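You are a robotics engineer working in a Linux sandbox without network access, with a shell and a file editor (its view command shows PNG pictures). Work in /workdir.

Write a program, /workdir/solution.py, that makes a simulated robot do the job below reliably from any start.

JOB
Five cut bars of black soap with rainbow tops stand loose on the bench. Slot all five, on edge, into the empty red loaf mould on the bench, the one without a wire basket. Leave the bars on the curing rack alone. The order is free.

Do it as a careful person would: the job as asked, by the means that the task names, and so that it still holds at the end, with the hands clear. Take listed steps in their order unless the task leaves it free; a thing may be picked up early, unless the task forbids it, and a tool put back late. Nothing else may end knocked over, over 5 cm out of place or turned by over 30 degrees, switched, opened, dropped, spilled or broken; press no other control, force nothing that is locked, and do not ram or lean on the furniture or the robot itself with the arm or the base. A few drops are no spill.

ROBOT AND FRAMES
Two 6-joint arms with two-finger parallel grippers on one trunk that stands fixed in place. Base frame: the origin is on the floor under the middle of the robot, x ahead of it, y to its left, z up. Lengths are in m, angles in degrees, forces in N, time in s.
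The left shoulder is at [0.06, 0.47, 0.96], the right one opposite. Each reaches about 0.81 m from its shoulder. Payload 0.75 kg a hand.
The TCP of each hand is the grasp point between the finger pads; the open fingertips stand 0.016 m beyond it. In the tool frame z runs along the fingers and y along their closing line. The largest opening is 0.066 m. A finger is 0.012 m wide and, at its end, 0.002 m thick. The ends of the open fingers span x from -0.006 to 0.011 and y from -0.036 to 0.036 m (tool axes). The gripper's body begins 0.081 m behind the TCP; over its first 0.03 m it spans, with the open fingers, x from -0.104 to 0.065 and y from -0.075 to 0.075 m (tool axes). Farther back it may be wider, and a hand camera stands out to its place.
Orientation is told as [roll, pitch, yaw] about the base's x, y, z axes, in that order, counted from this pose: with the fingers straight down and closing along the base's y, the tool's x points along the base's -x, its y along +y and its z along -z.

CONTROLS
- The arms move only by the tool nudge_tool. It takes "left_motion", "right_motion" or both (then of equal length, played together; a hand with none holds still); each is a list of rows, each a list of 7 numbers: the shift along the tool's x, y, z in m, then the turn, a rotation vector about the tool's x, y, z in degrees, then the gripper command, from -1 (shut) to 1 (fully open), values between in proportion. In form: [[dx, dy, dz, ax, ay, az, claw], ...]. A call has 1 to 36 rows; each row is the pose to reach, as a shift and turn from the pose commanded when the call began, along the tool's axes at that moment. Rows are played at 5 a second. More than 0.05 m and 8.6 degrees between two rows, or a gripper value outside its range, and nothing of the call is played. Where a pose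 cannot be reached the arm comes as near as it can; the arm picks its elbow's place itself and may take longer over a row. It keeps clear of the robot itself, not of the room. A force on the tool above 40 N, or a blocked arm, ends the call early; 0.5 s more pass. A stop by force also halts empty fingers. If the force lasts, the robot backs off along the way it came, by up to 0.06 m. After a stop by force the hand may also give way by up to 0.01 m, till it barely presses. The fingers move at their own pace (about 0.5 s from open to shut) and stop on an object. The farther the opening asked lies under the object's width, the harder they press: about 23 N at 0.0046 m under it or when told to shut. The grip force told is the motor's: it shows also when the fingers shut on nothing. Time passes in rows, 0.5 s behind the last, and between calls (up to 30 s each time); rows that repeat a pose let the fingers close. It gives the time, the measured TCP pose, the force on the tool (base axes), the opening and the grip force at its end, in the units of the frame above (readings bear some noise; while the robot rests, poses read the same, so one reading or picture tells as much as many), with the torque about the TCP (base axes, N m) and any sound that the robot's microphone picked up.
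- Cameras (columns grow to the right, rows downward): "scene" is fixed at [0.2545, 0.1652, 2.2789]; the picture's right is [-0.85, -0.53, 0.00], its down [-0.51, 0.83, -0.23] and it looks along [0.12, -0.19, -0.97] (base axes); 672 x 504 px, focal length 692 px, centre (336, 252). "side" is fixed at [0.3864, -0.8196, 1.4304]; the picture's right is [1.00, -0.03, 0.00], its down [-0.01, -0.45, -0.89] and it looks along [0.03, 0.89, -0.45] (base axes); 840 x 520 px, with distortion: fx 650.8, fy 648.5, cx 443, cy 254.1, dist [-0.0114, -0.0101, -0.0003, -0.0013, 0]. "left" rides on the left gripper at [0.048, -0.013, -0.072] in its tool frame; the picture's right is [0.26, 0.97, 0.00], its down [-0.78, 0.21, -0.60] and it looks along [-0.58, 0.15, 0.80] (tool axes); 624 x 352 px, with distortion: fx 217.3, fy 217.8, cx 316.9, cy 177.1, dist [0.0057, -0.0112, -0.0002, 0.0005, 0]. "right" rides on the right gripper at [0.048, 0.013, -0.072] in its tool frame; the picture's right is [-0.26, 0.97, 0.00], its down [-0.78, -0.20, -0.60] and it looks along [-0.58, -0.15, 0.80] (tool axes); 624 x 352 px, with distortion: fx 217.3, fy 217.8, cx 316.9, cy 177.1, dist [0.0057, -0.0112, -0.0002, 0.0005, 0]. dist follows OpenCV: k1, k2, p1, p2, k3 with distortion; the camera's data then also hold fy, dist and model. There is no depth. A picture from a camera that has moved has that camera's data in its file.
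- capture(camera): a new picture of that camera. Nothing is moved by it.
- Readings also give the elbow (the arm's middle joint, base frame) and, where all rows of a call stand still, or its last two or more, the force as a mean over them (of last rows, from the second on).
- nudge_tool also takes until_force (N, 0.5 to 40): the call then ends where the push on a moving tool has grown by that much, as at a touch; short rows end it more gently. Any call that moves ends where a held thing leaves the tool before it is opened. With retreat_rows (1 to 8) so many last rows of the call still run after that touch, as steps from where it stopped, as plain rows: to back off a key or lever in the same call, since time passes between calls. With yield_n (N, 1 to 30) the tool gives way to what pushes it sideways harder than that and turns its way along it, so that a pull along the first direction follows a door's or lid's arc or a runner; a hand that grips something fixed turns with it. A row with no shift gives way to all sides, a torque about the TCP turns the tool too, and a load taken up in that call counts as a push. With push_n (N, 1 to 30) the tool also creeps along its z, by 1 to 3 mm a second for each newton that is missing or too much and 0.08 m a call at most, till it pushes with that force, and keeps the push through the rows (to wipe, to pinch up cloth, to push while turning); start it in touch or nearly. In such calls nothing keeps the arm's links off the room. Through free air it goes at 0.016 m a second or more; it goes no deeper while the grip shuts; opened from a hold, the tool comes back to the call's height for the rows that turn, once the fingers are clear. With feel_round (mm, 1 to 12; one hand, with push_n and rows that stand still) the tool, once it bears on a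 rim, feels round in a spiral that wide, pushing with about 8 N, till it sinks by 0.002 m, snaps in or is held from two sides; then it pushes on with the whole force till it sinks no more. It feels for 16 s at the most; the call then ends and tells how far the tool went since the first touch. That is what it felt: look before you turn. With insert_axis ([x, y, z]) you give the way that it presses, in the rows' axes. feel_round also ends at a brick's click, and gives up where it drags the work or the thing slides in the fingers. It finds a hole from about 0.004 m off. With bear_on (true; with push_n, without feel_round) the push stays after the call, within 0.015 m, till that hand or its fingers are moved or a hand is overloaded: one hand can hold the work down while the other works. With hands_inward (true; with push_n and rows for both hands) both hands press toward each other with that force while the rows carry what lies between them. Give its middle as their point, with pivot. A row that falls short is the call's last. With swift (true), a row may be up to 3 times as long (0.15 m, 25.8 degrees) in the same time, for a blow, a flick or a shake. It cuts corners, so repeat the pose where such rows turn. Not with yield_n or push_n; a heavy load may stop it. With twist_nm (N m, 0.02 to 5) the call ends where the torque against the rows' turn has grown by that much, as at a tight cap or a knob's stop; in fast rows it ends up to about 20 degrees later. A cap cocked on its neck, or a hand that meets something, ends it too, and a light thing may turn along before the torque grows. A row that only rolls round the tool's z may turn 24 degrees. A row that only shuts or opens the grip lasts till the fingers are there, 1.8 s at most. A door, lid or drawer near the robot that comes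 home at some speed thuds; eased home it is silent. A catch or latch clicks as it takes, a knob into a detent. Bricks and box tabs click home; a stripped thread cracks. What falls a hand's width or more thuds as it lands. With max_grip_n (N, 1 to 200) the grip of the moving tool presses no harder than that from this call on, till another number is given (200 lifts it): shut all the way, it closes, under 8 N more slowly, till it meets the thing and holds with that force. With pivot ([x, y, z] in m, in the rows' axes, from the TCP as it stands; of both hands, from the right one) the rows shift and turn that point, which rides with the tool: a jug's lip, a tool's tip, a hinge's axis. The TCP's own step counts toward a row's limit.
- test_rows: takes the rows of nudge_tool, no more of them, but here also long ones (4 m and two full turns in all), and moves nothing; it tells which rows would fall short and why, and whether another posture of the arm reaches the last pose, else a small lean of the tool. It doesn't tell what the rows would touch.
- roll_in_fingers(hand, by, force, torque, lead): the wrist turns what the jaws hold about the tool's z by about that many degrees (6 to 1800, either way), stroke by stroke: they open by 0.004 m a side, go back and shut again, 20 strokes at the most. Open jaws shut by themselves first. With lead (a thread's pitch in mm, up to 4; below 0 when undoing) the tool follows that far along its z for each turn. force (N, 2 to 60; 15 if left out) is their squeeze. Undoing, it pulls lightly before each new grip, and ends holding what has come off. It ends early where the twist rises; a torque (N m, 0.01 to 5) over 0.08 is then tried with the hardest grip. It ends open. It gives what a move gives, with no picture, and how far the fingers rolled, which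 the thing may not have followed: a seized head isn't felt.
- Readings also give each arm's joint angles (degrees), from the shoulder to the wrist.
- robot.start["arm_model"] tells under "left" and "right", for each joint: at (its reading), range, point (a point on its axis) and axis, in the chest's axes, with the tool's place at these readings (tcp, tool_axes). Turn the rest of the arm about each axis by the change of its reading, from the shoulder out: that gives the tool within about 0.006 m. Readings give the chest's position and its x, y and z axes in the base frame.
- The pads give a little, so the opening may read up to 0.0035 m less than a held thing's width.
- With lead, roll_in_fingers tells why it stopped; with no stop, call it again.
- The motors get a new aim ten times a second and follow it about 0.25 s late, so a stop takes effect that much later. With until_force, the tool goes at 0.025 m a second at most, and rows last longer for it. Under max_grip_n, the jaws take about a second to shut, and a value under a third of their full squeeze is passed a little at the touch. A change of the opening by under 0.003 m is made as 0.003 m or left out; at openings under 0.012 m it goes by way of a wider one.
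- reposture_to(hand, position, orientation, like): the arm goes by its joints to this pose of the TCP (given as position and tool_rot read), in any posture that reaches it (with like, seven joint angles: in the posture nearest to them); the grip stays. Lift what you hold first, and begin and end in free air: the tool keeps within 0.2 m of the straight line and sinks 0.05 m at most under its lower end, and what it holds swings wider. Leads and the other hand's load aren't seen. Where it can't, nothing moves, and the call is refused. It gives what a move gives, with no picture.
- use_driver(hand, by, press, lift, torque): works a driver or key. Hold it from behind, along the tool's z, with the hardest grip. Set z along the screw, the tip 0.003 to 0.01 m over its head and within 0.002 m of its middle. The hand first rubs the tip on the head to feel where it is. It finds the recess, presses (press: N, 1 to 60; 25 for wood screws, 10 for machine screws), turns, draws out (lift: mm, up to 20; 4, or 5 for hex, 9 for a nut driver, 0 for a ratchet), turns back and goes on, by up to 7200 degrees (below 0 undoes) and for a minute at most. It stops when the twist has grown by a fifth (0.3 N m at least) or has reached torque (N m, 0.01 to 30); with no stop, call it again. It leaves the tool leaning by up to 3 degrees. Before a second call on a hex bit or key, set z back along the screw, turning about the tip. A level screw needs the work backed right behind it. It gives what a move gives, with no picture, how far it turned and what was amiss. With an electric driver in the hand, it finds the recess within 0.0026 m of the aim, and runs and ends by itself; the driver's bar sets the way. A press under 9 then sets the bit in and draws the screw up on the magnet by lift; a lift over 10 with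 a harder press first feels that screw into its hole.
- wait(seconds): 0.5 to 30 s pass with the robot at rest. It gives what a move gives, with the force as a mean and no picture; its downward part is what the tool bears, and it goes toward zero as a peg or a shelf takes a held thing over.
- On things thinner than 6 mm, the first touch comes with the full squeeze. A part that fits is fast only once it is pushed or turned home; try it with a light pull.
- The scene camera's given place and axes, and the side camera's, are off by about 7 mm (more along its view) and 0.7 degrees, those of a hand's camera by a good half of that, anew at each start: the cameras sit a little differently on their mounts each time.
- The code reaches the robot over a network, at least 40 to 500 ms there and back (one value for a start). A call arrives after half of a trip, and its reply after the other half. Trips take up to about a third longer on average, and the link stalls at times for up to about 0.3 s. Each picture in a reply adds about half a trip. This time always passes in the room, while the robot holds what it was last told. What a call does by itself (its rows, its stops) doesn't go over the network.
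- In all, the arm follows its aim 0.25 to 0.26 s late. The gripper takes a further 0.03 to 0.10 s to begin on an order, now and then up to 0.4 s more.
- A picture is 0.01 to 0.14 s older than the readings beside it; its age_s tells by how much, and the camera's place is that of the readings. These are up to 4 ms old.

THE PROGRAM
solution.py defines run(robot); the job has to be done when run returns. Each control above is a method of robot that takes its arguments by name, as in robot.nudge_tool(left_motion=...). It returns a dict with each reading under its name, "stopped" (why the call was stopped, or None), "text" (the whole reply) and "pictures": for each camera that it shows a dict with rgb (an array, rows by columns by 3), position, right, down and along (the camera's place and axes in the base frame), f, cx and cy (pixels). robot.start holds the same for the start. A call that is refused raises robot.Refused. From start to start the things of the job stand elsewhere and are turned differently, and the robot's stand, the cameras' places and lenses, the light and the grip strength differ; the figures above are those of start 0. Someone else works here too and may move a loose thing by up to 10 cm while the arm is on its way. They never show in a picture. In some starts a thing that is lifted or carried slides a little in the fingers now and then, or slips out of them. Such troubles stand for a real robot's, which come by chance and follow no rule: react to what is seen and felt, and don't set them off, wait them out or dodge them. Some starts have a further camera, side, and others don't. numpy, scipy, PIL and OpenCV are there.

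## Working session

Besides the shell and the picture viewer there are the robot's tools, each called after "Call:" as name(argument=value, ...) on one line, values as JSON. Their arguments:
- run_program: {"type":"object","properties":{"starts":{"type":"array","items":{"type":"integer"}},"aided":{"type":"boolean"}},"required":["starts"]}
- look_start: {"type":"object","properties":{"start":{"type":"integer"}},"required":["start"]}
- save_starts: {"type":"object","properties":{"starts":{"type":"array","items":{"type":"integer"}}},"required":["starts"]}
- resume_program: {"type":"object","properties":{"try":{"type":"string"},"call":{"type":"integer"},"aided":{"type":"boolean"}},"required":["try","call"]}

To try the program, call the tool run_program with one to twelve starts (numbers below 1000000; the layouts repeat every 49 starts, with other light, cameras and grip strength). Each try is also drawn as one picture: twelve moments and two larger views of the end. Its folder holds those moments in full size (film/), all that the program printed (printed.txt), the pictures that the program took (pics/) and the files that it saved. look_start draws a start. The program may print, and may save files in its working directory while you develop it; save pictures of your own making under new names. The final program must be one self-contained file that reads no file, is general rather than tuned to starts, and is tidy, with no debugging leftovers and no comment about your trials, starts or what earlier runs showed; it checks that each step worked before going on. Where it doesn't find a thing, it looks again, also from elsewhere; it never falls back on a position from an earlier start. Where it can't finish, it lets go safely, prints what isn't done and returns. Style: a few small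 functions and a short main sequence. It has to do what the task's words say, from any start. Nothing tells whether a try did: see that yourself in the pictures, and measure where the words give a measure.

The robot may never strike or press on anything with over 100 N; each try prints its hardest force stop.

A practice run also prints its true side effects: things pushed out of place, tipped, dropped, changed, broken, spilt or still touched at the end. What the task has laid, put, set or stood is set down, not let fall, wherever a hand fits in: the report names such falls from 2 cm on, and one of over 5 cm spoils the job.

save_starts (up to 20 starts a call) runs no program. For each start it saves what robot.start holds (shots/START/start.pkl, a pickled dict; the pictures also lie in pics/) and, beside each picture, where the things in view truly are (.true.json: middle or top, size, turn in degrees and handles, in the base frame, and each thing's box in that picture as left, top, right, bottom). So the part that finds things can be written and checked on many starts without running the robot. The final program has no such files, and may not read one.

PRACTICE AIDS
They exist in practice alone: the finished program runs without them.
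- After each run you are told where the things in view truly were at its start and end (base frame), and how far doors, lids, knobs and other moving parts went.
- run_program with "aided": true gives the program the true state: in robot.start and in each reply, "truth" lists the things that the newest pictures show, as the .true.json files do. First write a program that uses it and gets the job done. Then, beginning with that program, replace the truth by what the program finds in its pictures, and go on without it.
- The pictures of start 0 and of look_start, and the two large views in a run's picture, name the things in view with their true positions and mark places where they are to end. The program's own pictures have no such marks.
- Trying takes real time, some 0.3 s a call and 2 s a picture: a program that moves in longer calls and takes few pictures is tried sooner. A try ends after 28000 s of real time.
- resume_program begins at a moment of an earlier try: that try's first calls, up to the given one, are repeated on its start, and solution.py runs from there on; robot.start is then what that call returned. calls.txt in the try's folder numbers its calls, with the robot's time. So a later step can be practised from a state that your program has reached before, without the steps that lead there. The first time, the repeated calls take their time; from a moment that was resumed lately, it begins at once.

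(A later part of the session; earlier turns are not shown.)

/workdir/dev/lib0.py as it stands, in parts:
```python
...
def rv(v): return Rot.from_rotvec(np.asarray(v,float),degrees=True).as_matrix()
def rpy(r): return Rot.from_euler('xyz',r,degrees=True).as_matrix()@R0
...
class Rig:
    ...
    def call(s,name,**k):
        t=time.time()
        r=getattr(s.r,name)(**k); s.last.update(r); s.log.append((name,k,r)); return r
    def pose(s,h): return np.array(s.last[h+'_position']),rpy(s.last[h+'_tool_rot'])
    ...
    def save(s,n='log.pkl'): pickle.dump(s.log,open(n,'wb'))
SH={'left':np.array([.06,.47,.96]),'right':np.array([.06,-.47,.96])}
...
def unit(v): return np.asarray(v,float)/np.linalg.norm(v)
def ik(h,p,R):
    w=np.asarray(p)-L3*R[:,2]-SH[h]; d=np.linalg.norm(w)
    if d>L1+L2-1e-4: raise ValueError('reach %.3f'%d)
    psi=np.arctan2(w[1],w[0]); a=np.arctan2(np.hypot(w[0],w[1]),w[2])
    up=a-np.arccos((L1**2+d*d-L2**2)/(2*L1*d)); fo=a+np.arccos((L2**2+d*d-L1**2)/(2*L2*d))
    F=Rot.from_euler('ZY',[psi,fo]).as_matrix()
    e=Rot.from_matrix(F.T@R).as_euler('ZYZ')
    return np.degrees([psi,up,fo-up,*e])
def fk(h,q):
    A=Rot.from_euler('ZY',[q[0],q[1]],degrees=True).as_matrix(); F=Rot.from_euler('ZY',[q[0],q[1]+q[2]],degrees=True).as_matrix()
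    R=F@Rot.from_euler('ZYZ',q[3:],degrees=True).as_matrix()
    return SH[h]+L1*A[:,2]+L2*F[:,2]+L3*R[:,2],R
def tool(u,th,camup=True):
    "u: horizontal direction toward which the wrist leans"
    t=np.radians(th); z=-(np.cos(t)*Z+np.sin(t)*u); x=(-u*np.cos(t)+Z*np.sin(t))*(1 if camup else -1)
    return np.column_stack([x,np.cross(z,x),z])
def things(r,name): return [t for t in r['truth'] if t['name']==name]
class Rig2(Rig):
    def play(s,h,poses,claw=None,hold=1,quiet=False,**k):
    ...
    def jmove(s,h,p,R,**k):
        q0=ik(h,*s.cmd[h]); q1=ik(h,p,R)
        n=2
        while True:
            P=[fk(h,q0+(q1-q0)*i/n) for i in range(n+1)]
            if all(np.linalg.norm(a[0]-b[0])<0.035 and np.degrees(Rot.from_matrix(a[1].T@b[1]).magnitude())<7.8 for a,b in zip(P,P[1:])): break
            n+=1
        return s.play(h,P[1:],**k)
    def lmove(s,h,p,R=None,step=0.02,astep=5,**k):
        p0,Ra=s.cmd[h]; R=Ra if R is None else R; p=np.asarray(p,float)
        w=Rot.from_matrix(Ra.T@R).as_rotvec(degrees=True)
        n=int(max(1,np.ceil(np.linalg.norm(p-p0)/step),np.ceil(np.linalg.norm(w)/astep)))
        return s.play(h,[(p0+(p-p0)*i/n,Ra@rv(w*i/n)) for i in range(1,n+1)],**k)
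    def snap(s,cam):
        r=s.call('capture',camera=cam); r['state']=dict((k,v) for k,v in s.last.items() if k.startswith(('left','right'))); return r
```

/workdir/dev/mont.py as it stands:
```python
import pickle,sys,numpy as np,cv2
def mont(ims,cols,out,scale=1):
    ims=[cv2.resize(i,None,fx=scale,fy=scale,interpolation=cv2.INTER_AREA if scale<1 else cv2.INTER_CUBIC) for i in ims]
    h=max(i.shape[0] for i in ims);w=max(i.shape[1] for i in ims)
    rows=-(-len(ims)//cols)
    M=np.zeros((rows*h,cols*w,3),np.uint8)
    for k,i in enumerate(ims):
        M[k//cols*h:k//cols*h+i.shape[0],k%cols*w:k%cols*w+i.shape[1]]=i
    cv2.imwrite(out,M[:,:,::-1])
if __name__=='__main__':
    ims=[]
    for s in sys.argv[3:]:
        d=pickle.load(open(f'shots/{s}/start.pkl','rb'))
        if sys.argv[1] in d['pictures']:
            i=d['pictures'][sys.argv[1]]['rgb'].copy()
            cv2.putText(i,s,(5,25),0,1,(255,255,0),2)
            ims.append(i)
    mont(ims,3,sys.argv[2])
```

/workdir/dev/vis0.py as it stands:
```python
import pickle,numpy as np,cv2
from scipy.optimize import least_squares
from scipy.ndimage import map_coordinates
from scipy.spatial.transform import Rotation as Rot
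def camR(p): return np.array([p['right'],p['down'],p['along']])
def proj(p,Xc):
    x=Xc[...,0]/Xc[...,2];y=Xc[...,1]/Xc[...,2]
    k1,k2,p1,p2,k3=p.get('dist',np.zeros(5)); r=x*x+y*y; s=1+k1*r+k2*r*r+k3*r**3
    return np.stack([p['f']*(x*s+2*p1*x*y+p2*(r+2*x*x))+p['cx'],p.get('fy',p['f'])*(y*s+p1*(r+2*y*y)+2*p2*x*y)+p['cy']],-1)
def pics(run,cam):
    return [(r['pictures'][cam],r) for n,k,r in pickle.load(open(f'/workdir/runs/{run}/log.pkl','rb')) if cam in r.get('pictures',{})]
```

View /tmp/z.png

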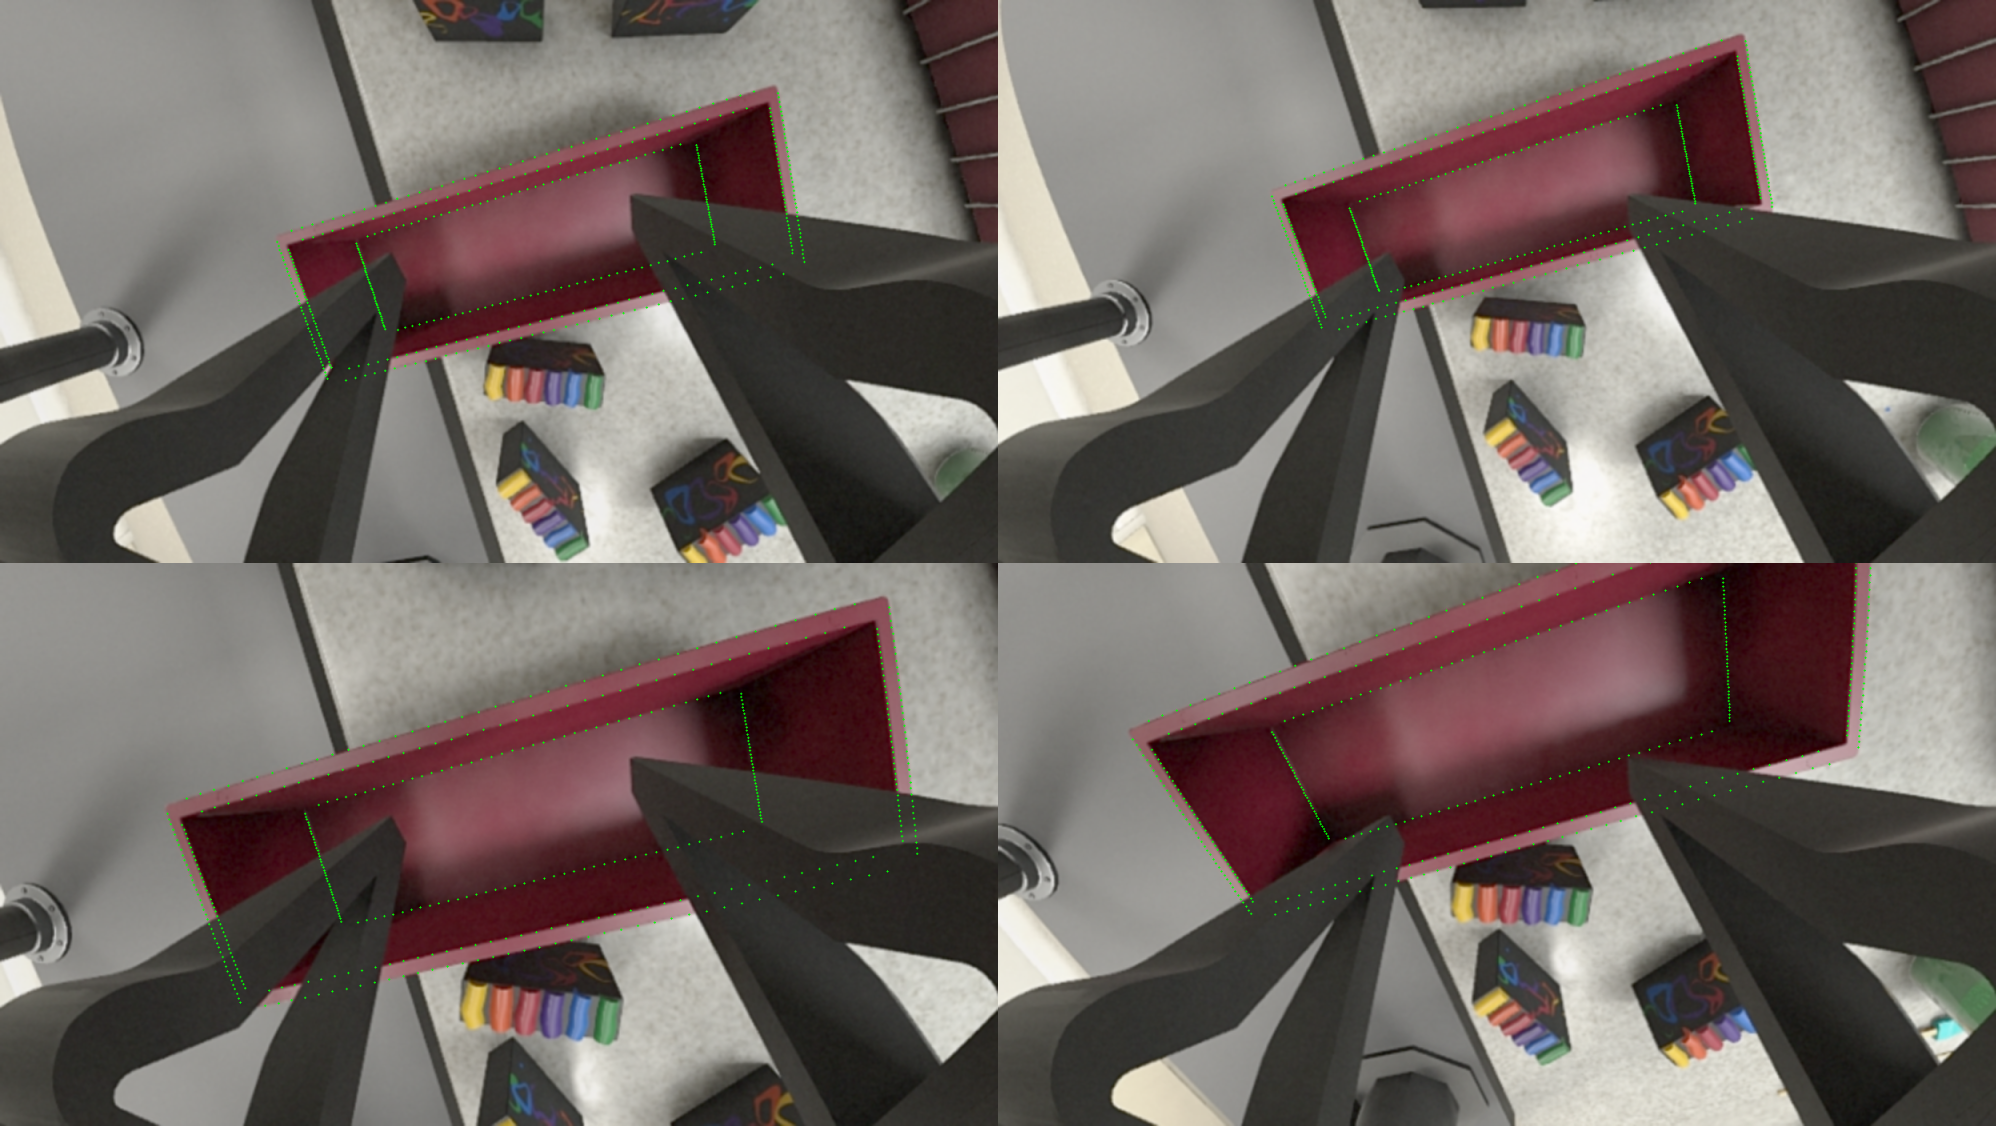

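```bash
cd /workdir; cat > dev/e3.py <<'E'
def run(robot):
    g=Rig2(robot)
    try:
        m=things(robot.start,'empty loaf mould')[0]; c=np.array(m['centre'])
        g.jmove('left',[0.25,0.45,1.15],rpy([0,0,0]))
        h='right'; u=np.array([0,-1.,0])
        g.jmove(h,[0.3,-0.2,1.12],tool(u,0))
        g.jmove(h,[c[0],c[1],1.07],tool(u,28))
        q0=ik(h,*g.cmd[h]); print(q0)
        for j in range(6):
            print('joint',j)
            a={0:0.4,1:0.6,2:0.6}.get(j,0.5)
            for k in (1,2,3,4,3,2,1,0,-1,-2,-3,-4,-3,-2,-1,0):
                q=q0.copy(); q[j]+=a*k
                r=g.play(h,[fk(h,q)],quiet=True,hold=1)
                print('%5.1f'%(a*k),np.round(ik(h,*g.pose(h))-q0,2),np.round(r[h+'_joint angles'],1),r[h+'_contact_force'])
        for i in range(3):
            r=g.call('wait',seconds=5); print(np.round(ik(h,*g.pose(h))-q0,2))
    finally: g.save()
E
cat dev/lib0.py dev/e3.py > solution.py
```

```text
(no output)
```

Call:
run_program(starts=[18], aided=true)

```text
start 18: the program ran to its end; ended at 145 s after 102 calls; force stops 0; side effects: none; picture: runs/006_start18/film.png
truly, at the start (base frame, m): bar of rainbow soap middle [0.364, 0.257, 0.936], turned -105.0 degrees; spare mould top [0.385, 0.0, 0.906], turned 0.0 degrees; bar of rainbow soap middle [0.352, -0.262, 0.936], turned 173.0 degrees; bar of rainbow soap middle [0.444, 0.13, 0.936], turned 173.0 degrees; bar of rainbow soap middle [0.262, -0.093, 0.936], turned 166.0 degrees; bar of rainbow soap middle [0.4, -0.177, 0.936], turned -104.0 degrees; empty loaf mould middle [0.385, 0.0, 0.947], turned 0.0 degrees; pink spatula spoon middle [0.562, 0.258, 0.904], turned -47.0 degrees
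truly, at the end (base frame, m): bar of rainbow soap middle [0.364, 0.257, 0.936], turned -105.0 degrees; spare mould top [0.385, 0.0, 0.906], turned 0.0 degrees; bar of rainbow soap middle [0.352, -0.262, 0.936], turned 173.0 degrees; bar of rainbow soap middle [0.444, 0.13, 0.936], turned 173.0 degrees; bar of rainbow soap middle [0.262, -0.093, 0.936], turned 166.0 degrees; bar of rainbow soap middle [0.4, -0.177, 0.936], turned -104.0 degrees; empty loaf mould middle [0.385, 0.0, 0.947], turned 0.0 degrees; pink spatula spoon middle [0.562, 0.258, 0.904], turned -47.0 degrees; wire basket middle [0.714, 0.002, 0.957], turned -79.0 degrees; rainbow soap loaf middle [0.715, -0.001, 0.952]; loaf mould middle [0.715, 0.0, 0.953], turned -79.0 degrees; kitchen scale tare button middle [0.574, 0.37, 0.919], slid to -0.0 (shut 0.0, open 0.002); stick blender middle [0.57, 0.71, 1.07], turned -90.0 degrees
truly, parts that move: kitchen scale tare button slides from 0 (shut) to 2 (open) mm: -0 at the start, -0 to -0 on the way, -0 at the end
 0.   48.   18.2  79.4 139.4] [-7.5, -11.0, -4.3]
 -1.5 [-0.    0.47 -0.77  0.08 -0.82  0.17] [ 49.2  30.7   0.   48.   18.4  78.7 139.3] [-2.6, -3.6, 0.9]
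 -2.0 [-0.01  0.56 -0.93  0.11 -1.25  0.18] [ 49.2  30.7   0.   48.   18.4  78.2 139.3] [1.3, 2.0, 3.5]
 -1.5 [-0.01  0.56 -0.9   0.11 -1.27  0.17] [ 49.2  30.7   0.   48.   18.4  78.2 139.3] [1.3, 1.1, 2.4]
 -1.0 [-0.04  0.56 -0.67  0.02 -1.19  0.09] [ 49.2  30.7   0.   48.2  18.2  78.3 139.4] [1.8, 2.6, 1.0]
 -0.5 [-0.01  0.51 -0.51  0.19 -0.35  0.14] [ 49.2  30.7   0.   48.3  18.4  79.3 139.3] [-8.4, -9.4, -5.9]
  0.0 [-0.03  0.5  -0.38  0.06  0.32  0.28] [ 49.2  30.7   0.   48.4  18.2  79.9 139.5] [-13.4, -15.8, -11.4]
joint 5
  0.5 [ 0.01  0.48 -0.42 -0.03  0.3   0.35] [ 49.2  30.7   0.   48.3  18.2  79.9 139.5] [-11.8, -14.6, -10.5]
  1.0 [-0.03  0.44 -0.39  0.08  0.15  0.56] [ 49.2  30.7   0.   48.3  18.3  79.8 139.8] [4.2, 4.6, 3.5]
  1.5 [-0.01  0.47 -0.44  0.02  0.1   1.3 ] [ 49.2  30.7   0.   48.3  18.3  79.7 140.5] [8.3, 9.7, 8.5]
  2.0 [-0.04  0.46 -0.38  0.05  0.07  1.79] [ 49.2  30.8   0.   48.3  18.2  79.7 141. ] [-5.4, -6.0, -5.0]
  1.5 [-0.02  0.52 -0.52 -0.02  0.21  1.84] [ 49.2  30.8   0.   48.3  18.2  79.7 141.1] [3.1, 3.7, 2.3]
  1.0 [ 0.    0.49  0.05 -0.   -0.17  1.16] [ 49.2  30.7   0.   48.8  18.2  79.4 140.4] [7.3, 7.5, 3.7]
  0.5 [ 0.02  0.47  0.07 -0.02 -0.17  0.83] [ 49.2  30.7   0.   48.8  18.3  79.4 140. ] [-4.6, -4.2, -4.6]
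  0.0 [-0.01  0.46  0.08  0.1  -0.18  0.07] [ 49.2  30.7   0.   48.8  18.3  79.4 139.3] [1.7, 2.0, 1.0]
 -0.5 [-0.02  0.53 -0.06  0.17 -0.06 -0.28] [ 49.2  30.7   0.   48.8  18.4  79.4 139. ] [-4.4, -5.1, -4.6]
 -1.0 [-0.03  0.43  0.12  0.23 -0.22 -0.68] [ 49.1  30.7   0.   48.8  18.4  79.5 138.5] [2.2, 3.2, 1.5]
 -1.5 [-0.04  0.41  0.11  0.25 -0.18 -1.48] [ 49.1  30.7   0.   48.8  18.5  79.5 137.8] [1.5, 3.6, 1.2]
 -2.0 [-0.05  0.45  0.05  0.32 -0.09 -1.85] [ 49.1  30.7   0.   48.8  18.5  79.5 137.4] [2.1, 3.0, 0.9]
 -1.5 [-0.01  0.47 -0.   -0.16 -0.07 -1.27] [ 49.2  30.7   0.   48.8  18.   79.5 137.9] [-5.3, -7.4, -6.1]
 -1.0 [ 0.02  0.47 -0.07 -0.02  0.11 -1.25] [ 49.2  30.7   0.   48.7  18.2  79.6 137.9] [-11.9, -11.9, -9.5]
 -0.5 [ 0.    0.48 -0.1   0.08  0.09 -0.57] [ 49.2  30.7   0.   48.7  18.2  79.6 138.7] [-5.0, -4.6, -3.7]
  0.0 [ 0.01  0.46 -0.12  0.05  0.09 -0.1 ] [ 49.2  30.7   0.   48.6  18.3  79.6 139.1] [-4.3, -4.4, -3.3]
[ 0.01  0.39 -0.03  0.04 -0.07 -0.11]
[ 0.01  0.45 -0.19  0.03  0.03 -0.08]
[-0.01  0.4  -0.09  0.11 -0.09 -0.12]
```

```bash
cd /workdir; cat runs/*_start18/printed.txt | cut -c1-200
```

```text
  3.7 l p [0.2517, 0.4521, 1.149] err [ 1.7  2.1 -1. ] dq [ 1.5  0.3 -0.  -0.9 -0.1  1. ] F [9.0, -3.1, 10.0] gap 0.066 0.1  
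  7.1 r p [0.3013, -0.1972, 1.115] err [ 1.3  2.8 -5. ] dq [-0.1  1.  -0.3  0.4  0.2 -0.2] F [12.9, 13.3, 11.0] gap 0.066 0.1  
  9.5 r p [0.3853, -0.0035, 1.0719] err [ 0.3 -3.5  1.9] dq [-0.3 -0.4  0.3  0.2  0.4 -0.2] F [-16.0, -20.9, -9.5] gap 0.066 0.1  
[ 49.17969912  41.49706222  37.5095551   18.18018857  79.60781132
 139.27758744]
joint 0
  0.4 [ 0.12 -0.12 -0.34  0.11  0.41 -0.04] [ 49.3  30.1   0.   48.5  18.3  80.  139.2] [-18.8, -21.9, -13.9]
  0.8 [ 0.56 -0.06 -0.41  0.09  0.42  0.  ] [ 49.7  30.1   0.   48.4  18.3  80.  139.2] [0.4, -1.0, 3.9]
  1.2 [ 0.99 -0.11 -0.31  0.12  0.38 -0.07] [ 50.2  30.2   0.   48.4  18.3  79.9 139.2] [-6.2, -8.3, -2.5]
  1.6 [ 1.42 -0.05 -0.37  0.15  0.42  0.03] [ 50.6  30.2   0.   48.5  18.3  79.9 139.2] [0.0, -1.4, 2.8]
  1.2 [ 1.29 -0.1  -0.24  0.13  0.32  0.07] [ 50.5  30.2   0.   48.4  18.4  79.9 139.3] [0.1, 0.4, 4.0]
  0.8 [ 0.89 -0.02 -0.38  0.13  0.38  0.09] [ 50.   30.2   0.   48.4  18.4  79.9 139.3] [-3.6, -2.9, -0.8]
  0.4 [ 0.41 -0.05 -0.34  0.12  0.35  0.11] [ 49.6  30.2   0.   48.4  18.4  79.9 139.3] [-4.4, -5.4, -1.8]
  0.0 [ 0.02 -0.01 -0.36  0.15  0.37  0.02] [ 49.2  30.2   0.   48.4  18.4  79.9 139.3] [-5.1, -4.0, -0.9]
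 -0.4 [-0.33  0.02 -0.42  0.13  0.37  0.07] [ 48.8  30.3   0.   48.4  18.4  79.9 139.3] [-4.6, -4.6, -1.3]
 -0.8 [-0.76 -0.   -0.35  0.14  0.35  0.03] [ 48.4  30.3   0.   48.4  18.4  79.9 139.3] [0.4, 0.8, 2.1]
 -1.2 [-1.14  0.13 -0.55  0.21  0.47  0.06] [ 48.   30.3   0.   48.4  18.4  79.9 139.3] [-0.3, 0.3, 2.7]
 -1.6 [-1.58  0.1  -0.47  0.19  0.4   0.1 ] [ 47.6  30.3   0.   48.4  18.5  79.9 139.2] [4.8, 4.0, 5.8]
 -1.2 [-1.49  0.06 -0.35  0.38  0.35 -0.06] [ 47.7  30.3   0.   48.4  18.5  79.9 139.2] [-6.8, -6.3, -3.3]
 -0.8 [-1.02  0.07 -0.35  0.32  0.28  0.1 ] [ 48.2  30.3   0.   48.4  18.5  79.9 139.4] [-8.8, -11.2, -5.7]
 -0.4 [-0.56  0.02 -0.23  0.12  0.18  0.08] [ 48.6  30.3   0.   48.4  18.3  79.8 139.4] [6.2, 4.1, 5.3]
  0.0 [-0.22  0.07 -0.3   0.1   0.18  0.12] [ 49.   30.3   0.   48.4  18.3  79.8 139.4] [-2.0, -2.2, 0.1]
joint 1
  0.6 [-0.15  0.02 -0.2   0.11  0.14 -0.09] [ 49.   30.3   0.   48.5  18.3  79.8 139.2] [-0.9, -2.0, 2.2]
  1.2 [-0.11  0.81 -0.27  0.02  0.13  0.  ] [ 49.   31.1   0.   48.5  18.3  79.7 139.2] [-10.9, -12.9, -6.0]
  1.8 [-0.13  1.11 -0.23  0.1  -0.01 -0.05] [ 49.   31.3   0.   48.7  18.3  79.4 139.2] [3.6, 3.8, 8.6]
  2.4 [-0.02  1.94  0.01 -0.04 -0.15  0.21] [ 49.1  32.2   0.   48.8  18.2  79.4 139.4] [-11.0, -13.0, -5.7]
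  1.8 [-0.04  1.99 -0.13  0.05  0.15  0.21] [ 49.1  32.2   0.   48.6  18.2  79.7 139.5] [-15.8, -17.5, -10.3]
  1.2 [-0.04  1.91 -0.41  0.02  0.35  0.31] [ 49.1  32.2   0.   48.2  18.2  80.  139.6] [-6.7, -7.7, -6.4]
  0.6 [-0.04  1.95 -0.53  0.01  0.43  0.35] [ 49.1  32.2   0.   48.2  18.2  80.  139.6] [2.5, 3.3, 0.0]
  0.0 [-0.02  1.96 -0.61 -0.07  0.42  0.4 ] [ 49.1  32.2   0.   48.1  18.2  80.  139.6] [2.1, 3.3, -4.0]
 -0.6 [-0.04  1.45 -0.57 -0.01  0.29  0.32] [ 49.1  31.7   0.   48.2  18.2  79.8 139.6] [15.7, 17.9, 5.3]
 -1.2 [-0.05  0.95 -0.48  0.1   0.28 -0.02] [ 49.1  31.2   0.   48.2  18.3  79.9 139.2] [11.5, 13.6, 1.8]
 -1.8 [-0.04  0.46 -0.54  0.1   0.29 -0.03] [ 49.1  30.7   0.   48.2  18.3  79.9 139.2] [5.3, 7.2, -4.0]
 -2.4 [-0.05 -0.17 -0.75  0.11  0.48 -0.04] [ 49.1  30.    0.   48.2  18.3  79.9 139.2] [8.6, 9.7, -1.5]
 -1.8 [-0.02 -0.31 -0.43 -0.08  0.15  0.05] [ 49.1  29.9   0.   48.4  18.2  79.7 139.2] [-1.6, -2.2, -7.4]
 -1.2 [-0.03 -0.23 -0.62 -0.01  0.31  0.06] [ 49.1  29.9   0.   48.4  18.2  79.7 139.2] [9.5, 10.6, 5.4]
 -0.6 [-0.03 -0.36 -0.37 -0.    0.2   0.03] [ 49.1  29.9   0.   48.4  18.2  79.8 139.2] [-5.8, -6.6, -3.2]
  0.0 [-0.02  0.09 -0.81  0.    0.72  0.12] [ 49.1  30.3   0.   48.   18.2  80.3 139.3] [-14.2, -16.3, -10.1]
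joint 2
  0.6 [-0.03  0.04 -0.22  0.09  0.38  0.01] [ 49.1  30.3   0.   48.5  18.3  80.  139.3] [-8.2, -7.4, -2.8]
  1.2 [-0.04  0.06  1.05  0.21 -0.01  0.04] [ 49.1  30.3   0.   49.8  18.4  79.6 139.2] [-1.3, -1.4, 0.2]
  1.8 [-0.02  0.08  1.39  0.08  0.04  0.06] [ 49.1  30.3   0.   50.1  18.3  79.6 139.2] [9.0, 9.9, 8.3]
  2.4 [-0.04  0.1   1.47  0.18  0.16  0.  ] [ 49.1  30.4   0.   50.2  18.4  79.7 139.2] [6.9, 7.5, 7.0]
  1.8 [-0.04  0.1   1.52  0.19  0.25 -0.02] [ 49.1  30.4   0.   50.3  18.4  79.8 139.2] [-5.8, -7.1, -3.8]
  1.2 [-0.04  0.12  1.23  0.17  0.36  0.06] [ 49.1  30.4   0.   50.   18.4  80.  139.3] [-11.2, -12.8, -9.1]
  0.6 [-0.03  0.16 -0.05  0.14  0.53  0.1 ] [ 49.1  30.4   0.   48.7  18.4  80.1 139.3] [-16.1, -16.6, -9.8]
  0.0 [-0.05  0.16 -0.15  0.2   0.43  0.1 ] [ 49.1  30.4   0.   48.6  18.4  80.  139.3] [-1.9, -2.5, -0.5]
 -0.6 [-0.03  0.13 -0.85  0.31  0.46  0.14] [ 49.1  30.4   0.   47.9  18.5  80.1 139.3] [-5.7, -6.5, -1.9]
 -1.2 [-0.05  0.15 -1.4   0.32  0.46  0.11] [ 49.1  30.4   0.   47.3  18.5  80.1 139.3] [-15.2, -17.5, -11.0]
 -1.8 [-0.03  0.21 -2.06  0.05  0.44  0.1 ] [ 49.2  30.5   0.   46.7  18.2  80.  139.3] [-1.3, -1.4, 0.6]
 -2.4 [-0.02  0.14 -2.31  0.13  0.16  0.04] [ 49.2  30.5   0.   46.3  18.3  79.8 139.3] [-10.6, -13.8, -8.7]
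 -1.8 [-0.01  0.29 -2.45  0.1   0.26  0.13] [ 49.2  30.5   0.   46.5  18.3  79.8 139.3] [8.5, 11.4, 9.8]
 -1.2 [-0.01  0.28 -2.19 -0.05  0.27  0.15] [ 49.2  30.5   0.   46.7  18.2  79.7 139.3] [8.4, 8.2, 8.5]
 -0.6 [ 0.01  0.23 -1.74 -0.04  0.29  0.14] [ 49.2  30.5   0.   47.   18.2  79.9 139.4] [6.4, 6.9, 7.7]
  0.0 [-0.02  0.24 -0.71  0.1   0.15  0.11] [ 49.2  30.5   0.   48.1  18.3  79.7 139.4] [-4.3, -4.7, -3.3]
joint 3
  0.5 [ 0.01  0.26 -0.72  0.35  0.23  0.17] [ 49.2  30.5   0.   48.1  18.6  79.8 139.4] [-1.1, 0.6, 0.2]
  1.0 [ 0.    0.19 -0.37  0.91 -0.11  0.24] [ 49.2  30.5   0.   48.3  19.1  79.6 139.4] [9.4, 10.2, 8.9]
  1.5 [ 0.02  0.26 -0.44  1.41  0.31  0.25] [ 49.2  30.5   0.   48.3  19.7  79.9 139.5] [-0.1, -1.4, 1.8]
  2.0 [ 0.02  0.29 -0.46  1.48  0.23  0.23] [ 49.2  30.5   0.   48.3  19.7  79.8 139.4] [4.3, 3.8, 4.3]
  1.5 [ 0.03  0.29 -0.44  1.47  0.2   0.24] [ 49.2  30.5   0.   48.3  19.7  79.8 139.5] [4.8, 4.5, 5.6]
  1.0 [ 0.01  0.22 -0.32  1.27  0.11  0.24] [ 49.2  30.5   0.   48.3  19.5  79.8 139.4] [-2.2, -2.3, 0.0]
  0.5 [-0.05  0.27 -0.37  0.99  0.15  0.07] [ 49.2  30.5   0.   48.3  19.1  79.8 139.4] [-2.5, -3.0, -0.8]
  0.0 [-0.    0.27 -0.76  0.13  0.6   0.13] [ 49.1  30.5   0.   48.   18.4  80.1 139.4] [1.3, -0.2, 3.5]
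 -0.5 [-0.05  0.26 -0.55  0.03  0.17 -0.05] [ 49.1  30.6   0.   48.1  18.2  79.8 139.2] [9.3, 10.4, 9.3]
 -1.0 [-0.03  0.35 -0.7  -0.59  0.38  0.01] [ 49.1  30.6   0.   48.1  17.6  79.9 139.2] [-8.5, -8.9, -5.2]
 -1.5 [-0.02  0.32 -0.69 -1.19  0.54  0.03] [ 49.1  30.6   0.   48.1  17.   80.2 139.2] [-4.9, -4.6, -0.9]
 -2.0 [-0.1   0.3  -0.64 -1.35  0.51 -0.11] [ 49.1  30.6   0.   48.1  16.9  80.1 139.2] [-4.1, -4.3, -0.4]
 -1.5 [-0.05  0.32 -0.66 -1.51  0.51 -0.05] [ 49.1  30.6   0.   48.1  16.8  80.1 139.2] [-0.8, -2.2, 1.7]
 -1.0 [-0.06  0.35 -0.68 -0.9   0.35 -0.07] [ 49.1  30.6   0.   48.1  17.3  80.  139.2] [-9.9, -10.8, -6.6]
 -0.5 [-0.07  0.4  -0.77 -0.28  0.39  0.09] [ 49.1  30.6   0.   48.   17.9  80.  139.3] [-1.4, -0.4, 2.2]
  0.0 [-0.07  0.39 -0.71 -0.28  0.34  0.08] [ 49.1  30.6   0.   48.1  17.9  79.9 139.3] [7.1, 7.0, 6.5]
joint 4
  0.5 [-0.05  0.32 -0.53  0.06  0.39  0.1 ] [ 49.1  30.6   0.   48.1  18.2  80.  139.4] [2.2, 3.5, 2.1]
  1.0 [-0.07  0.3  -0.52  0.23  1.07  0.15] [ 49.1  30.6   0.   48.1  18.4  80.7 139.4] [-3.4, -3.7, -2.0]
  1.5 [-0.06  0.38 -0.47  0.24  1.62  0.03] [ 49.1  30.6   0.   48.2  18.5  81.3 139.3] [-8.7, -10.0, -5.9]
  2.0 [-0.04  0.32 -0.4   0.09  2.    0.16] [ 49.1  30.7   0.   48.2  18.3  81.7 139.4] [-5.3, -7.5, -4.7]
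  1.5 [-0.05  0.48 -0.68  0.07  1.83  0.19] [ 49.1  30.7   0.   48.2  18.3  81.3 139.4] [8.5, 8.4, 8.1]
  1.0 [-0.03  0.38 -0.47  0.05  1.44  0.17] [ 49.1  30.7   0.   48.2  18.3  81.1 139.4] [0.0, -0.3, 1.9]
  0.5 [-0.    0.51 -0.8   0.03  1.63  0.27] [ 49.1  30.7   0.   48.2  18.3  81.1 139.4] [-14.2, -17.5, -9.8]
  0.0 [-0.02  0.48 -0.78  0.2   1.12  0.22] [ 49.1  30.7   0.   48.1  18.4  80.6 139.4] [-10.0, -10.9, -6.1]
 -0.5 [ 0.    0.37 -0.57 -0.07 -0.13  0.16] [ 49.1  30.7   0.   48.   18.2  79.5 139.4] [2.1, 0.5, 2.9]
 -1.0 [-0.02  0.46 -0.72 -0.   -0.14  0.15] [ 49.2  30.7   0.   48.   18.2  79.4 139.4] [-7.5, -11.0, -4.3]
 -1.5 [-0.    0.47 -0.77  0.08 -0.82  0.17] [ 49.2  30.7   0.   48.   18.4  78.7 139.3] [-2.6, -3.6, 0.9]
 -2.0 [-0.01  0.56 -0.93  0.11 -1.25  0.18] [ 49.2  30.7   0.   48.   18.4  78.2 139.3] [1.3, 2.0, 3.5]
 -1.5 [-0.01  0.56 -0.9   0.11 -1.27  0.17] [ 49.2  30.7   0.   48.   18.4  78.2 139.3] [1.3, 1.1, 2.4]
 -1.0 [-0.04  0.56 -0.67  0.02 -1.19  0.09] [ 49.2  30.7   0.   48.2  18.2  78.3 139.4] [1.8, 2.6, 1.0]
 -0.5 [-0.01  0.51 -0.51  0.19 -0.35  0.14] [ 49.2  30.7   0.   48.3  18.4  79.3 139.3] [-8.4, -9.4, -5.9]
  0.0 [-0.03  0.5  -0.38  0.06  0.32  0.28] [ 49.2  30.7   0.   48.4  18.2  79.9 139.5] [-13.4, -15.8, -11.4]
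joint 5
  0.5 [ 0.01  0.48 -0.42 -0.03  0.3   0.35] [ 49.2  30.7   0.   48.3  18.2  79.9 139.5] [-11.8, -14.6, -10.5]
  1.0 [-0.03  0.44 -0.39  0.08  0.15  0.56] [ 49.2  30.7   0.   48.3  18.3  79.8 139.8] [4.2, 4.6, 3.5]
  1.5 [-0.01  0.47 -0.44  0.02  0.1   1.3 ] [ 49.2  30.7   0.   48.3  18.3  79.7 140.5] [8.3, 9.7, 8.5]
  2.0 [-0.04  0.46 -0.38  0.05  0.07  1.79] [ 49.2  30.8   0.   48.3  18.2  79.7 141. ] [-5.4, -6.0, -5.0]
  1.5 [-0.02  0.52 -0.52 -0.02  0.21  1.84] [ 49.2  30.8   0.   48.3  18.2  79.7 141.1] [3.1, 3.7, 2.3]
  1.0 [ 0.    0.49  0.05 -0.   -0.17  1.16] [ 49.2  30.7   0.   48.8  18.2  79.4 140.4] [7.3, 7.5, 3.7]
  0.5 [ 0.02  0.47  0.07 -0.02 -0.17  0.83] [ 49.2  30.7   0.   48.8  18.3  79.4 140. ] [-4.6, -4.2, -4.6]
  0.0 [-0.01  0.46  0.08  0.1  -0.18  0.07] [ 49.2  30.7   0.   48.8  18.3  79.4 139.3] [1.7, 2.0, 1.0]
 -0.5 [-0.02  0.53 -0.06  0.17 -0.06 -0.28] [ 49.2  30.7   0.   48.8  18.4  79.4 139. ] [-4.4, -5.1, -4.6]
 -1.0 [-0.03  0.43  0.12  0.23 -0.22 -0.68] [ 49.1  30.7   0.   48.8  18.4  79.5 138.5] [2.2, 3.2, 1.5]
 -1.5 [-0.04  0.41  0.11  0.25 -0.18 -1.48] [ 49.1  30.7   0.   48.8  18.5  79.5 137.8] [1.5, 3.6, 1.2]
 -2.0 [-0.05  0.45  0.05  0.32 -0.09 -1.85] [ 49.1  30.7   0.   48.8  18.5  79.5 137.4] [2.1, 3.0, 0.9]
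 -1.5 [-0.01  0.47 -0.   -0.16 -0.07 -1.27] [ 49.2  30.7   0.   48.8  18.   79.5 137.9] [-5.3, -7.4, -6.1]
 -1.0 [ 0.02  0.47 -0.07 -0.02  0.11 -1.25] [ 49.2  30.7   0.   48.7  18.2  79.6 137.9] [-11.9, -11.9, -9.5]
 -0.5 [ 0.    0.48 -0.1   0.08  0.09 -0.57] [ 49.2  30.7   0.   48.7  18.2  79.6 138.7] [-5.0, -4.6, -3.7]
  0.0 [ 0.01  0.46 -0.12  0.05  0.09 -0.1 ] [ 49.2  30.7   0.   48.6  18.3  79.6 139.1] [-4.3, -4.4, -3.3]
[ 0.01  0.39 -0.03  0.04 -0.07 -0.11]
[ 0.01  0.45 -0.19  0.03  0.03 -0.08]
[-0.01  0.4  -0.09  0.11 -0.09 -0.12]
```

```bash
cd /workdir; cat > dev/e4.py <<'E'
def run(robot):
    g=Rig2(robot)
    try:
        cam=robot.start['pictures']['side']['position']; print(cam)
        g.jmove('left',[0.15,0.7,1.15],rpy([0,0,0]))
        h='right'
        P=np.array([0.40,-0.30,1.10]); v=unit(cam-(P+[0,0,0.06]))
        z=-unit(Z-v*(v@Z))
        for R in (np.column_stack([np.cross(v,z),v,z]),np.column_stack([-v,np.cross(z,-v),z])):
            if abs(ik(h,P,R)[5])>170: R=R@rv([0,0,180])
            g.jmove(h,P,R,claw=1); g.snap('side')
        g.jmove(h,P,R,claw=-0.2,hold=4); g.snap('side'); g.snap(h)
        g.jmove(h,P,R,claw=1,hold=4)
        for b in sorted(things(robot.start,'bar of rainbow soap'),key=lambda t:t['centre'][1]):
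            p=np.array(b['centre']); y=np.radians(b['yaw'])
            if p[1]>0 and h=='right':
                g.jmove(h,[0.25,-0.45,1.15],rpy([0,0,0])); h='left'
            v=np.array([np.cos(y),np.sin(y),0]); v*=np.sign(v@(SH[h]-p))
            R=tool(v,22)
            if abs(ik(h,p,R)[5])>170: R=rv([0,0,12*np.sign(ik(h,p,R)[5])])@R
            g.jmove(h,np.r_[p[:2],1.06]+0.03*v,R); g.snap(h)
            g.lmove(h,[p[0],p[1],0.96]); g.snap(h)
            g.lmove(h,np.r_[p[:2],1.1]+0.05*v)
    finally: g.save()
E
cat dev/lib0.py dev/e4.py > solution.py
```

```text
(no output)
```

Call:
run_program(starts=[5], aided=true)

```text
start 5: the program ran to its end; ended at 73 s after 36 calls; force stops 0; side effects: none; picture: runs/007_start5/film.png
truly, at the start (base frame, m): bar of rainbow soap middle [0.329, 0.245, 0.936], turned -107.0 degrees; spare mould top [0.453, 0.034, 0.906], turned -172.0 degrees; bar of rainbow soap middle [0.369, -0.241, 0.936], turned 42.0 degrees; bar of rainbow soap middle [0.432, 0.263, 0.936], turned -90.0 degrees; bar of rainbow soap middle [0.325, -0.115, 0.936], turned -90.0 degrees; bar of rainbow soap middle [0.599, -0.166, 0.936], turned -127.0 degrees; empty loaf mould middle [0.453, 0.034, 0.947], turned -172.0 degrees; pink spatula spoon middle [0.612, 0.308, 0.904], turned -47.0 degrees
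truly, at the end (base frame, m): bar of rainbow soap middle [0.329, 0.245, 0.936], turned -107.0 degrees; spare mould top [0.453, 0.034, 0.906], turned -172.0 degrees; bar of rainbow soap middle [0.369, -0.241, 0.936], turned 42.0 degrees; bar of rainbow soap middle [0.432, 0.263, 0.936], turned -90.0 degrees; bar of rainbow soap middle [0.325, -0.115, 0.936], turned -90.0 degrees; bar of rainbow soap middle [0.599, -0.166, 0.936], turned -127.0 degrees; pink spatula spoon middle [0.612, 0.308, 0.904], turned -47.0 degrees; kitchen scale tare button middle [0.624, 0.42, 0.919], slid to -0.0 (shut 0.0, open 0.002); empty loaf mould middle [0.453, 0.034, 0.947], turned -172.0 degrees; kitchen scale middle [0.71, 0.475, 0.909], turned -90.0 degrees; empty mixing cup middle [0.62, -0.525, 0.95], turned -90.0 degrees; rainbow soap loaf middle [0.765, 0.05, 0.952]; wire basket middle [0.764, 0.052, 0.957], turned -79.0 degrees; loaf mould middle [0.765, 0.05, 0.953], turned -79.0 degrees
truly, parts that move: kitchen scale tare button slides from 0 (shut) to 2 (open) mm: -0 at the start, -0 to -0 on the way, -0 at the end
r [ 0.8  4.1 -5. ] dq [ 0.   1.  -0.4  0.8  0.2 -0.4] F [13.3, 9.3, 8.7] gap 0.066 0.0  
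 15.6 r p [0.4019, -0.2997, 1.0936] err [ 1.9  0.3 -6.4] dq [-0.4  0.7  0.3  0.6 -0.4  0.2] F [8.3, 4.2, 0.1] gap 0.066 0.1  
 18.4 r p [0.4014, -0.2994, 1.0938] err [ 1.4  0.6 -6.2] dq [-0.5  0.6  0.3  0.8 -0.3 -0.4] F [4.7, 3.5, -1.1] gap 0.026 0.1  
 22.2 r p [0.4015, -0.2997, 1.0941] err [ 1.5  0.3 -5.9] dq [-0.5  0.6  0.3  0.7 -0.3 -0.5] F [-0.5, -1.1, 0.0] gap 0.066 0.0  
 26.5 r p [0.348, -0.2605, 1.0577] err [ 1.3  0.6 -2.3] dq [-0.3  0.7 -0.4  0.5  0.4 -0.7] F [10.9, 8.0, 5.7] gap 0.066 0.0  
 29.2 r p [0.3706, -0.2412, 0.9675] err [ 1.6 -0.2  7.5] dq [-0.4 -0.7 -0.5  0.5  0.4 -0.4] F [2.1, 0.0, 7.8] gap 0.066 0.1  
 32.5 r p [0.3303, -0.2755, 1.0937] err [-1.5 -1.  -6.3] dq [-0.5  0.3  0.7  0.8  0.2 -0.8] F [-0.2, 0.9, -9.1] gap 0.066 0.1  
 35.6 r p [0.5792, -0.1905, 1.0596] err [-1.7 -0.5 -0.4] dq [-0.2 -1.1  2.2  0.6 -1.1 -0.2] F [-28.2, -10.9, -14.0] gap 0.066 0.0  
 38.5 r p [0.6002, -0.1678, 0.9662] err [ 1.2 -1.8  6.2] dq [-0.4 -0.3 -0.4  0.6  0.4 -0.1] F [5.9, 2.1, 7.1] gap 0.066 0.0  
 41.7 r p [0.569, -0.206, 1.0941] err [ 0.1 -0.1 -5.9] dq [-0.2  0.2  0.8  0.5 -0.1 -0.2] F [-17.9, -7.1, -12.5] gap 0.066 0.0  
 44.6 r p [0.3287, -0.1464, 1.054] err [ 3.7 -1.4 -6. ] dq [-0.5  1.  -0.2  0.1  0.3  0. ] F [12.4, 10.7, 5.2] gap 0.066 0.1  
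 47.5 r p [0.3265, -0.115, 0.9661] err [1.5 0.  6.1] dq [-0.2 -0.7 -0.2  0.2 -0.  -0.2] F [3.1, 1.4, 6.3] gap 0.066 0.1  
 50.8 r p [0.3261, -0.1654, 1.0894] err [  1.1  -0.4 -10.6] dq [-0.4  0.9  0.9  0.5 -0.2 -0.7] F [-0.6, 0.7, -9.4] gap 0.066 0.0  
 54.5 r p [0.2534, -0.4526, 1.1493] err [ 3.4 -2.6 -0.7] dq [-2.   0.6 -0.2  1.2 -0.2 -1.7] F [10.2, 2.8, 8.3] gap 0.066 0.1  
 59.1 l p [0.3374, 0.2775, 1.0669] err [-0.4  3.8  6.9] dq [ 0.9 -0.8 -0.3 -0.6  0.7  0.9] F [1.8, 1.3, 7.2] gap 0.066 0.0  
 62.0 l p [0.331, 0.2452, 0.9662] err [2.  0.2 6.2] dq [ 0.4 -0.6 -0.4 -0.5  0.4  0.5] F [3.1, -0.8, 7.5] gap 0.066 0.2  
 65.3 l p [0.343, 0.2913, 1.0903] err [-0.6 -1.5 -9.7] dq [ 0.1  0.7  1.3 -0.7 -0.5  0.6] F [-1.7, -1.3, -9.9] gap 0.066 0.0  
 66.9 l p [0.4266, 0.2917, 1.0612] err [-5.4 -1.3  1.2] dq [-0.  -0.7  0.9 -0.8  0.2  0.4] F [-15.5, 4.1, -6.3] gap 0.066 0.0  
 69.7 l p [0.4357, 0.2645, 0.9655] err [3.7 1.5 5.5] dq [ 0.6 -0.1 -0.8 -0.4  0.5  0.6] F [4.1, -0.7, 7.5] gap 0.066 0.0  
 72.9 l p [0.4338, 0.3121, 1.0864] err [  1.8  -0.9 -13.6] dq [ 0.3  1.3  1.1 -0.7 -0.5  0.6] F [-2.3, -1.2, -9.9] gap 0.066 0.1
```

```bash
cd /workdir; python3 - <<'E'
import cv2,numpy as np,sys,glob
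sys.path.insert(0,'dev')
from mont import mont
from vis0 import *
from lib0 import rpy
run=glob.glob('runs/*_start5')[-1]
ims=[]
for p,r in pics(run[5:],'side')[1:]:
    st=r['state'];P=np.array(st['right_position']);R=rpy(st['right_tool_rot'])
    v=R.T@(p['position']-P); ax=0 if abs(v[1])>abs(v[0]) else 1
    a,z=np.meshgrid(np.arange(-0.14,0.14,0.0005),np.arange(-0.22,0.04,0.0005))
    X=P+a[...,None]*R[:,ax]+z[...,None]*R[:,2]
    U=proj(p,(X-p['position'])@camR(p).T).astype(np.float32)-0.5
    i=cv2.remap(p['rgb'],U[...,0],U[...,1],cv2.INTER_CUBIC); i=(255*(i/255.)**0.6).astype(np.uint8)
    for k in range(0,560,40): cv2.line(i,(k,0),(k,520),(255,0,0) if k==280 else (0,160,255),1)
    for k in range(0,520,40): cv2.line(i,(0,k),(560,k),(255,0,0) if k==440 else (0,160,255),1)
    ims.append(i); print(np.round(v,3))
mont(ims,3,'/tmp/z.png',1.15)
ims=[p['rgb'][:,190:430] for c in ('right','left') for p,r in pics(run[5:],c)[1:]]
mont(ims[2::2],5,'/tmp/z2.png',1.6)
E
```

```text
[-0.009  0.649 -0.076]
[-0.648  0.004 -0.074]
[-0.648 -0.002 -0.076]
```

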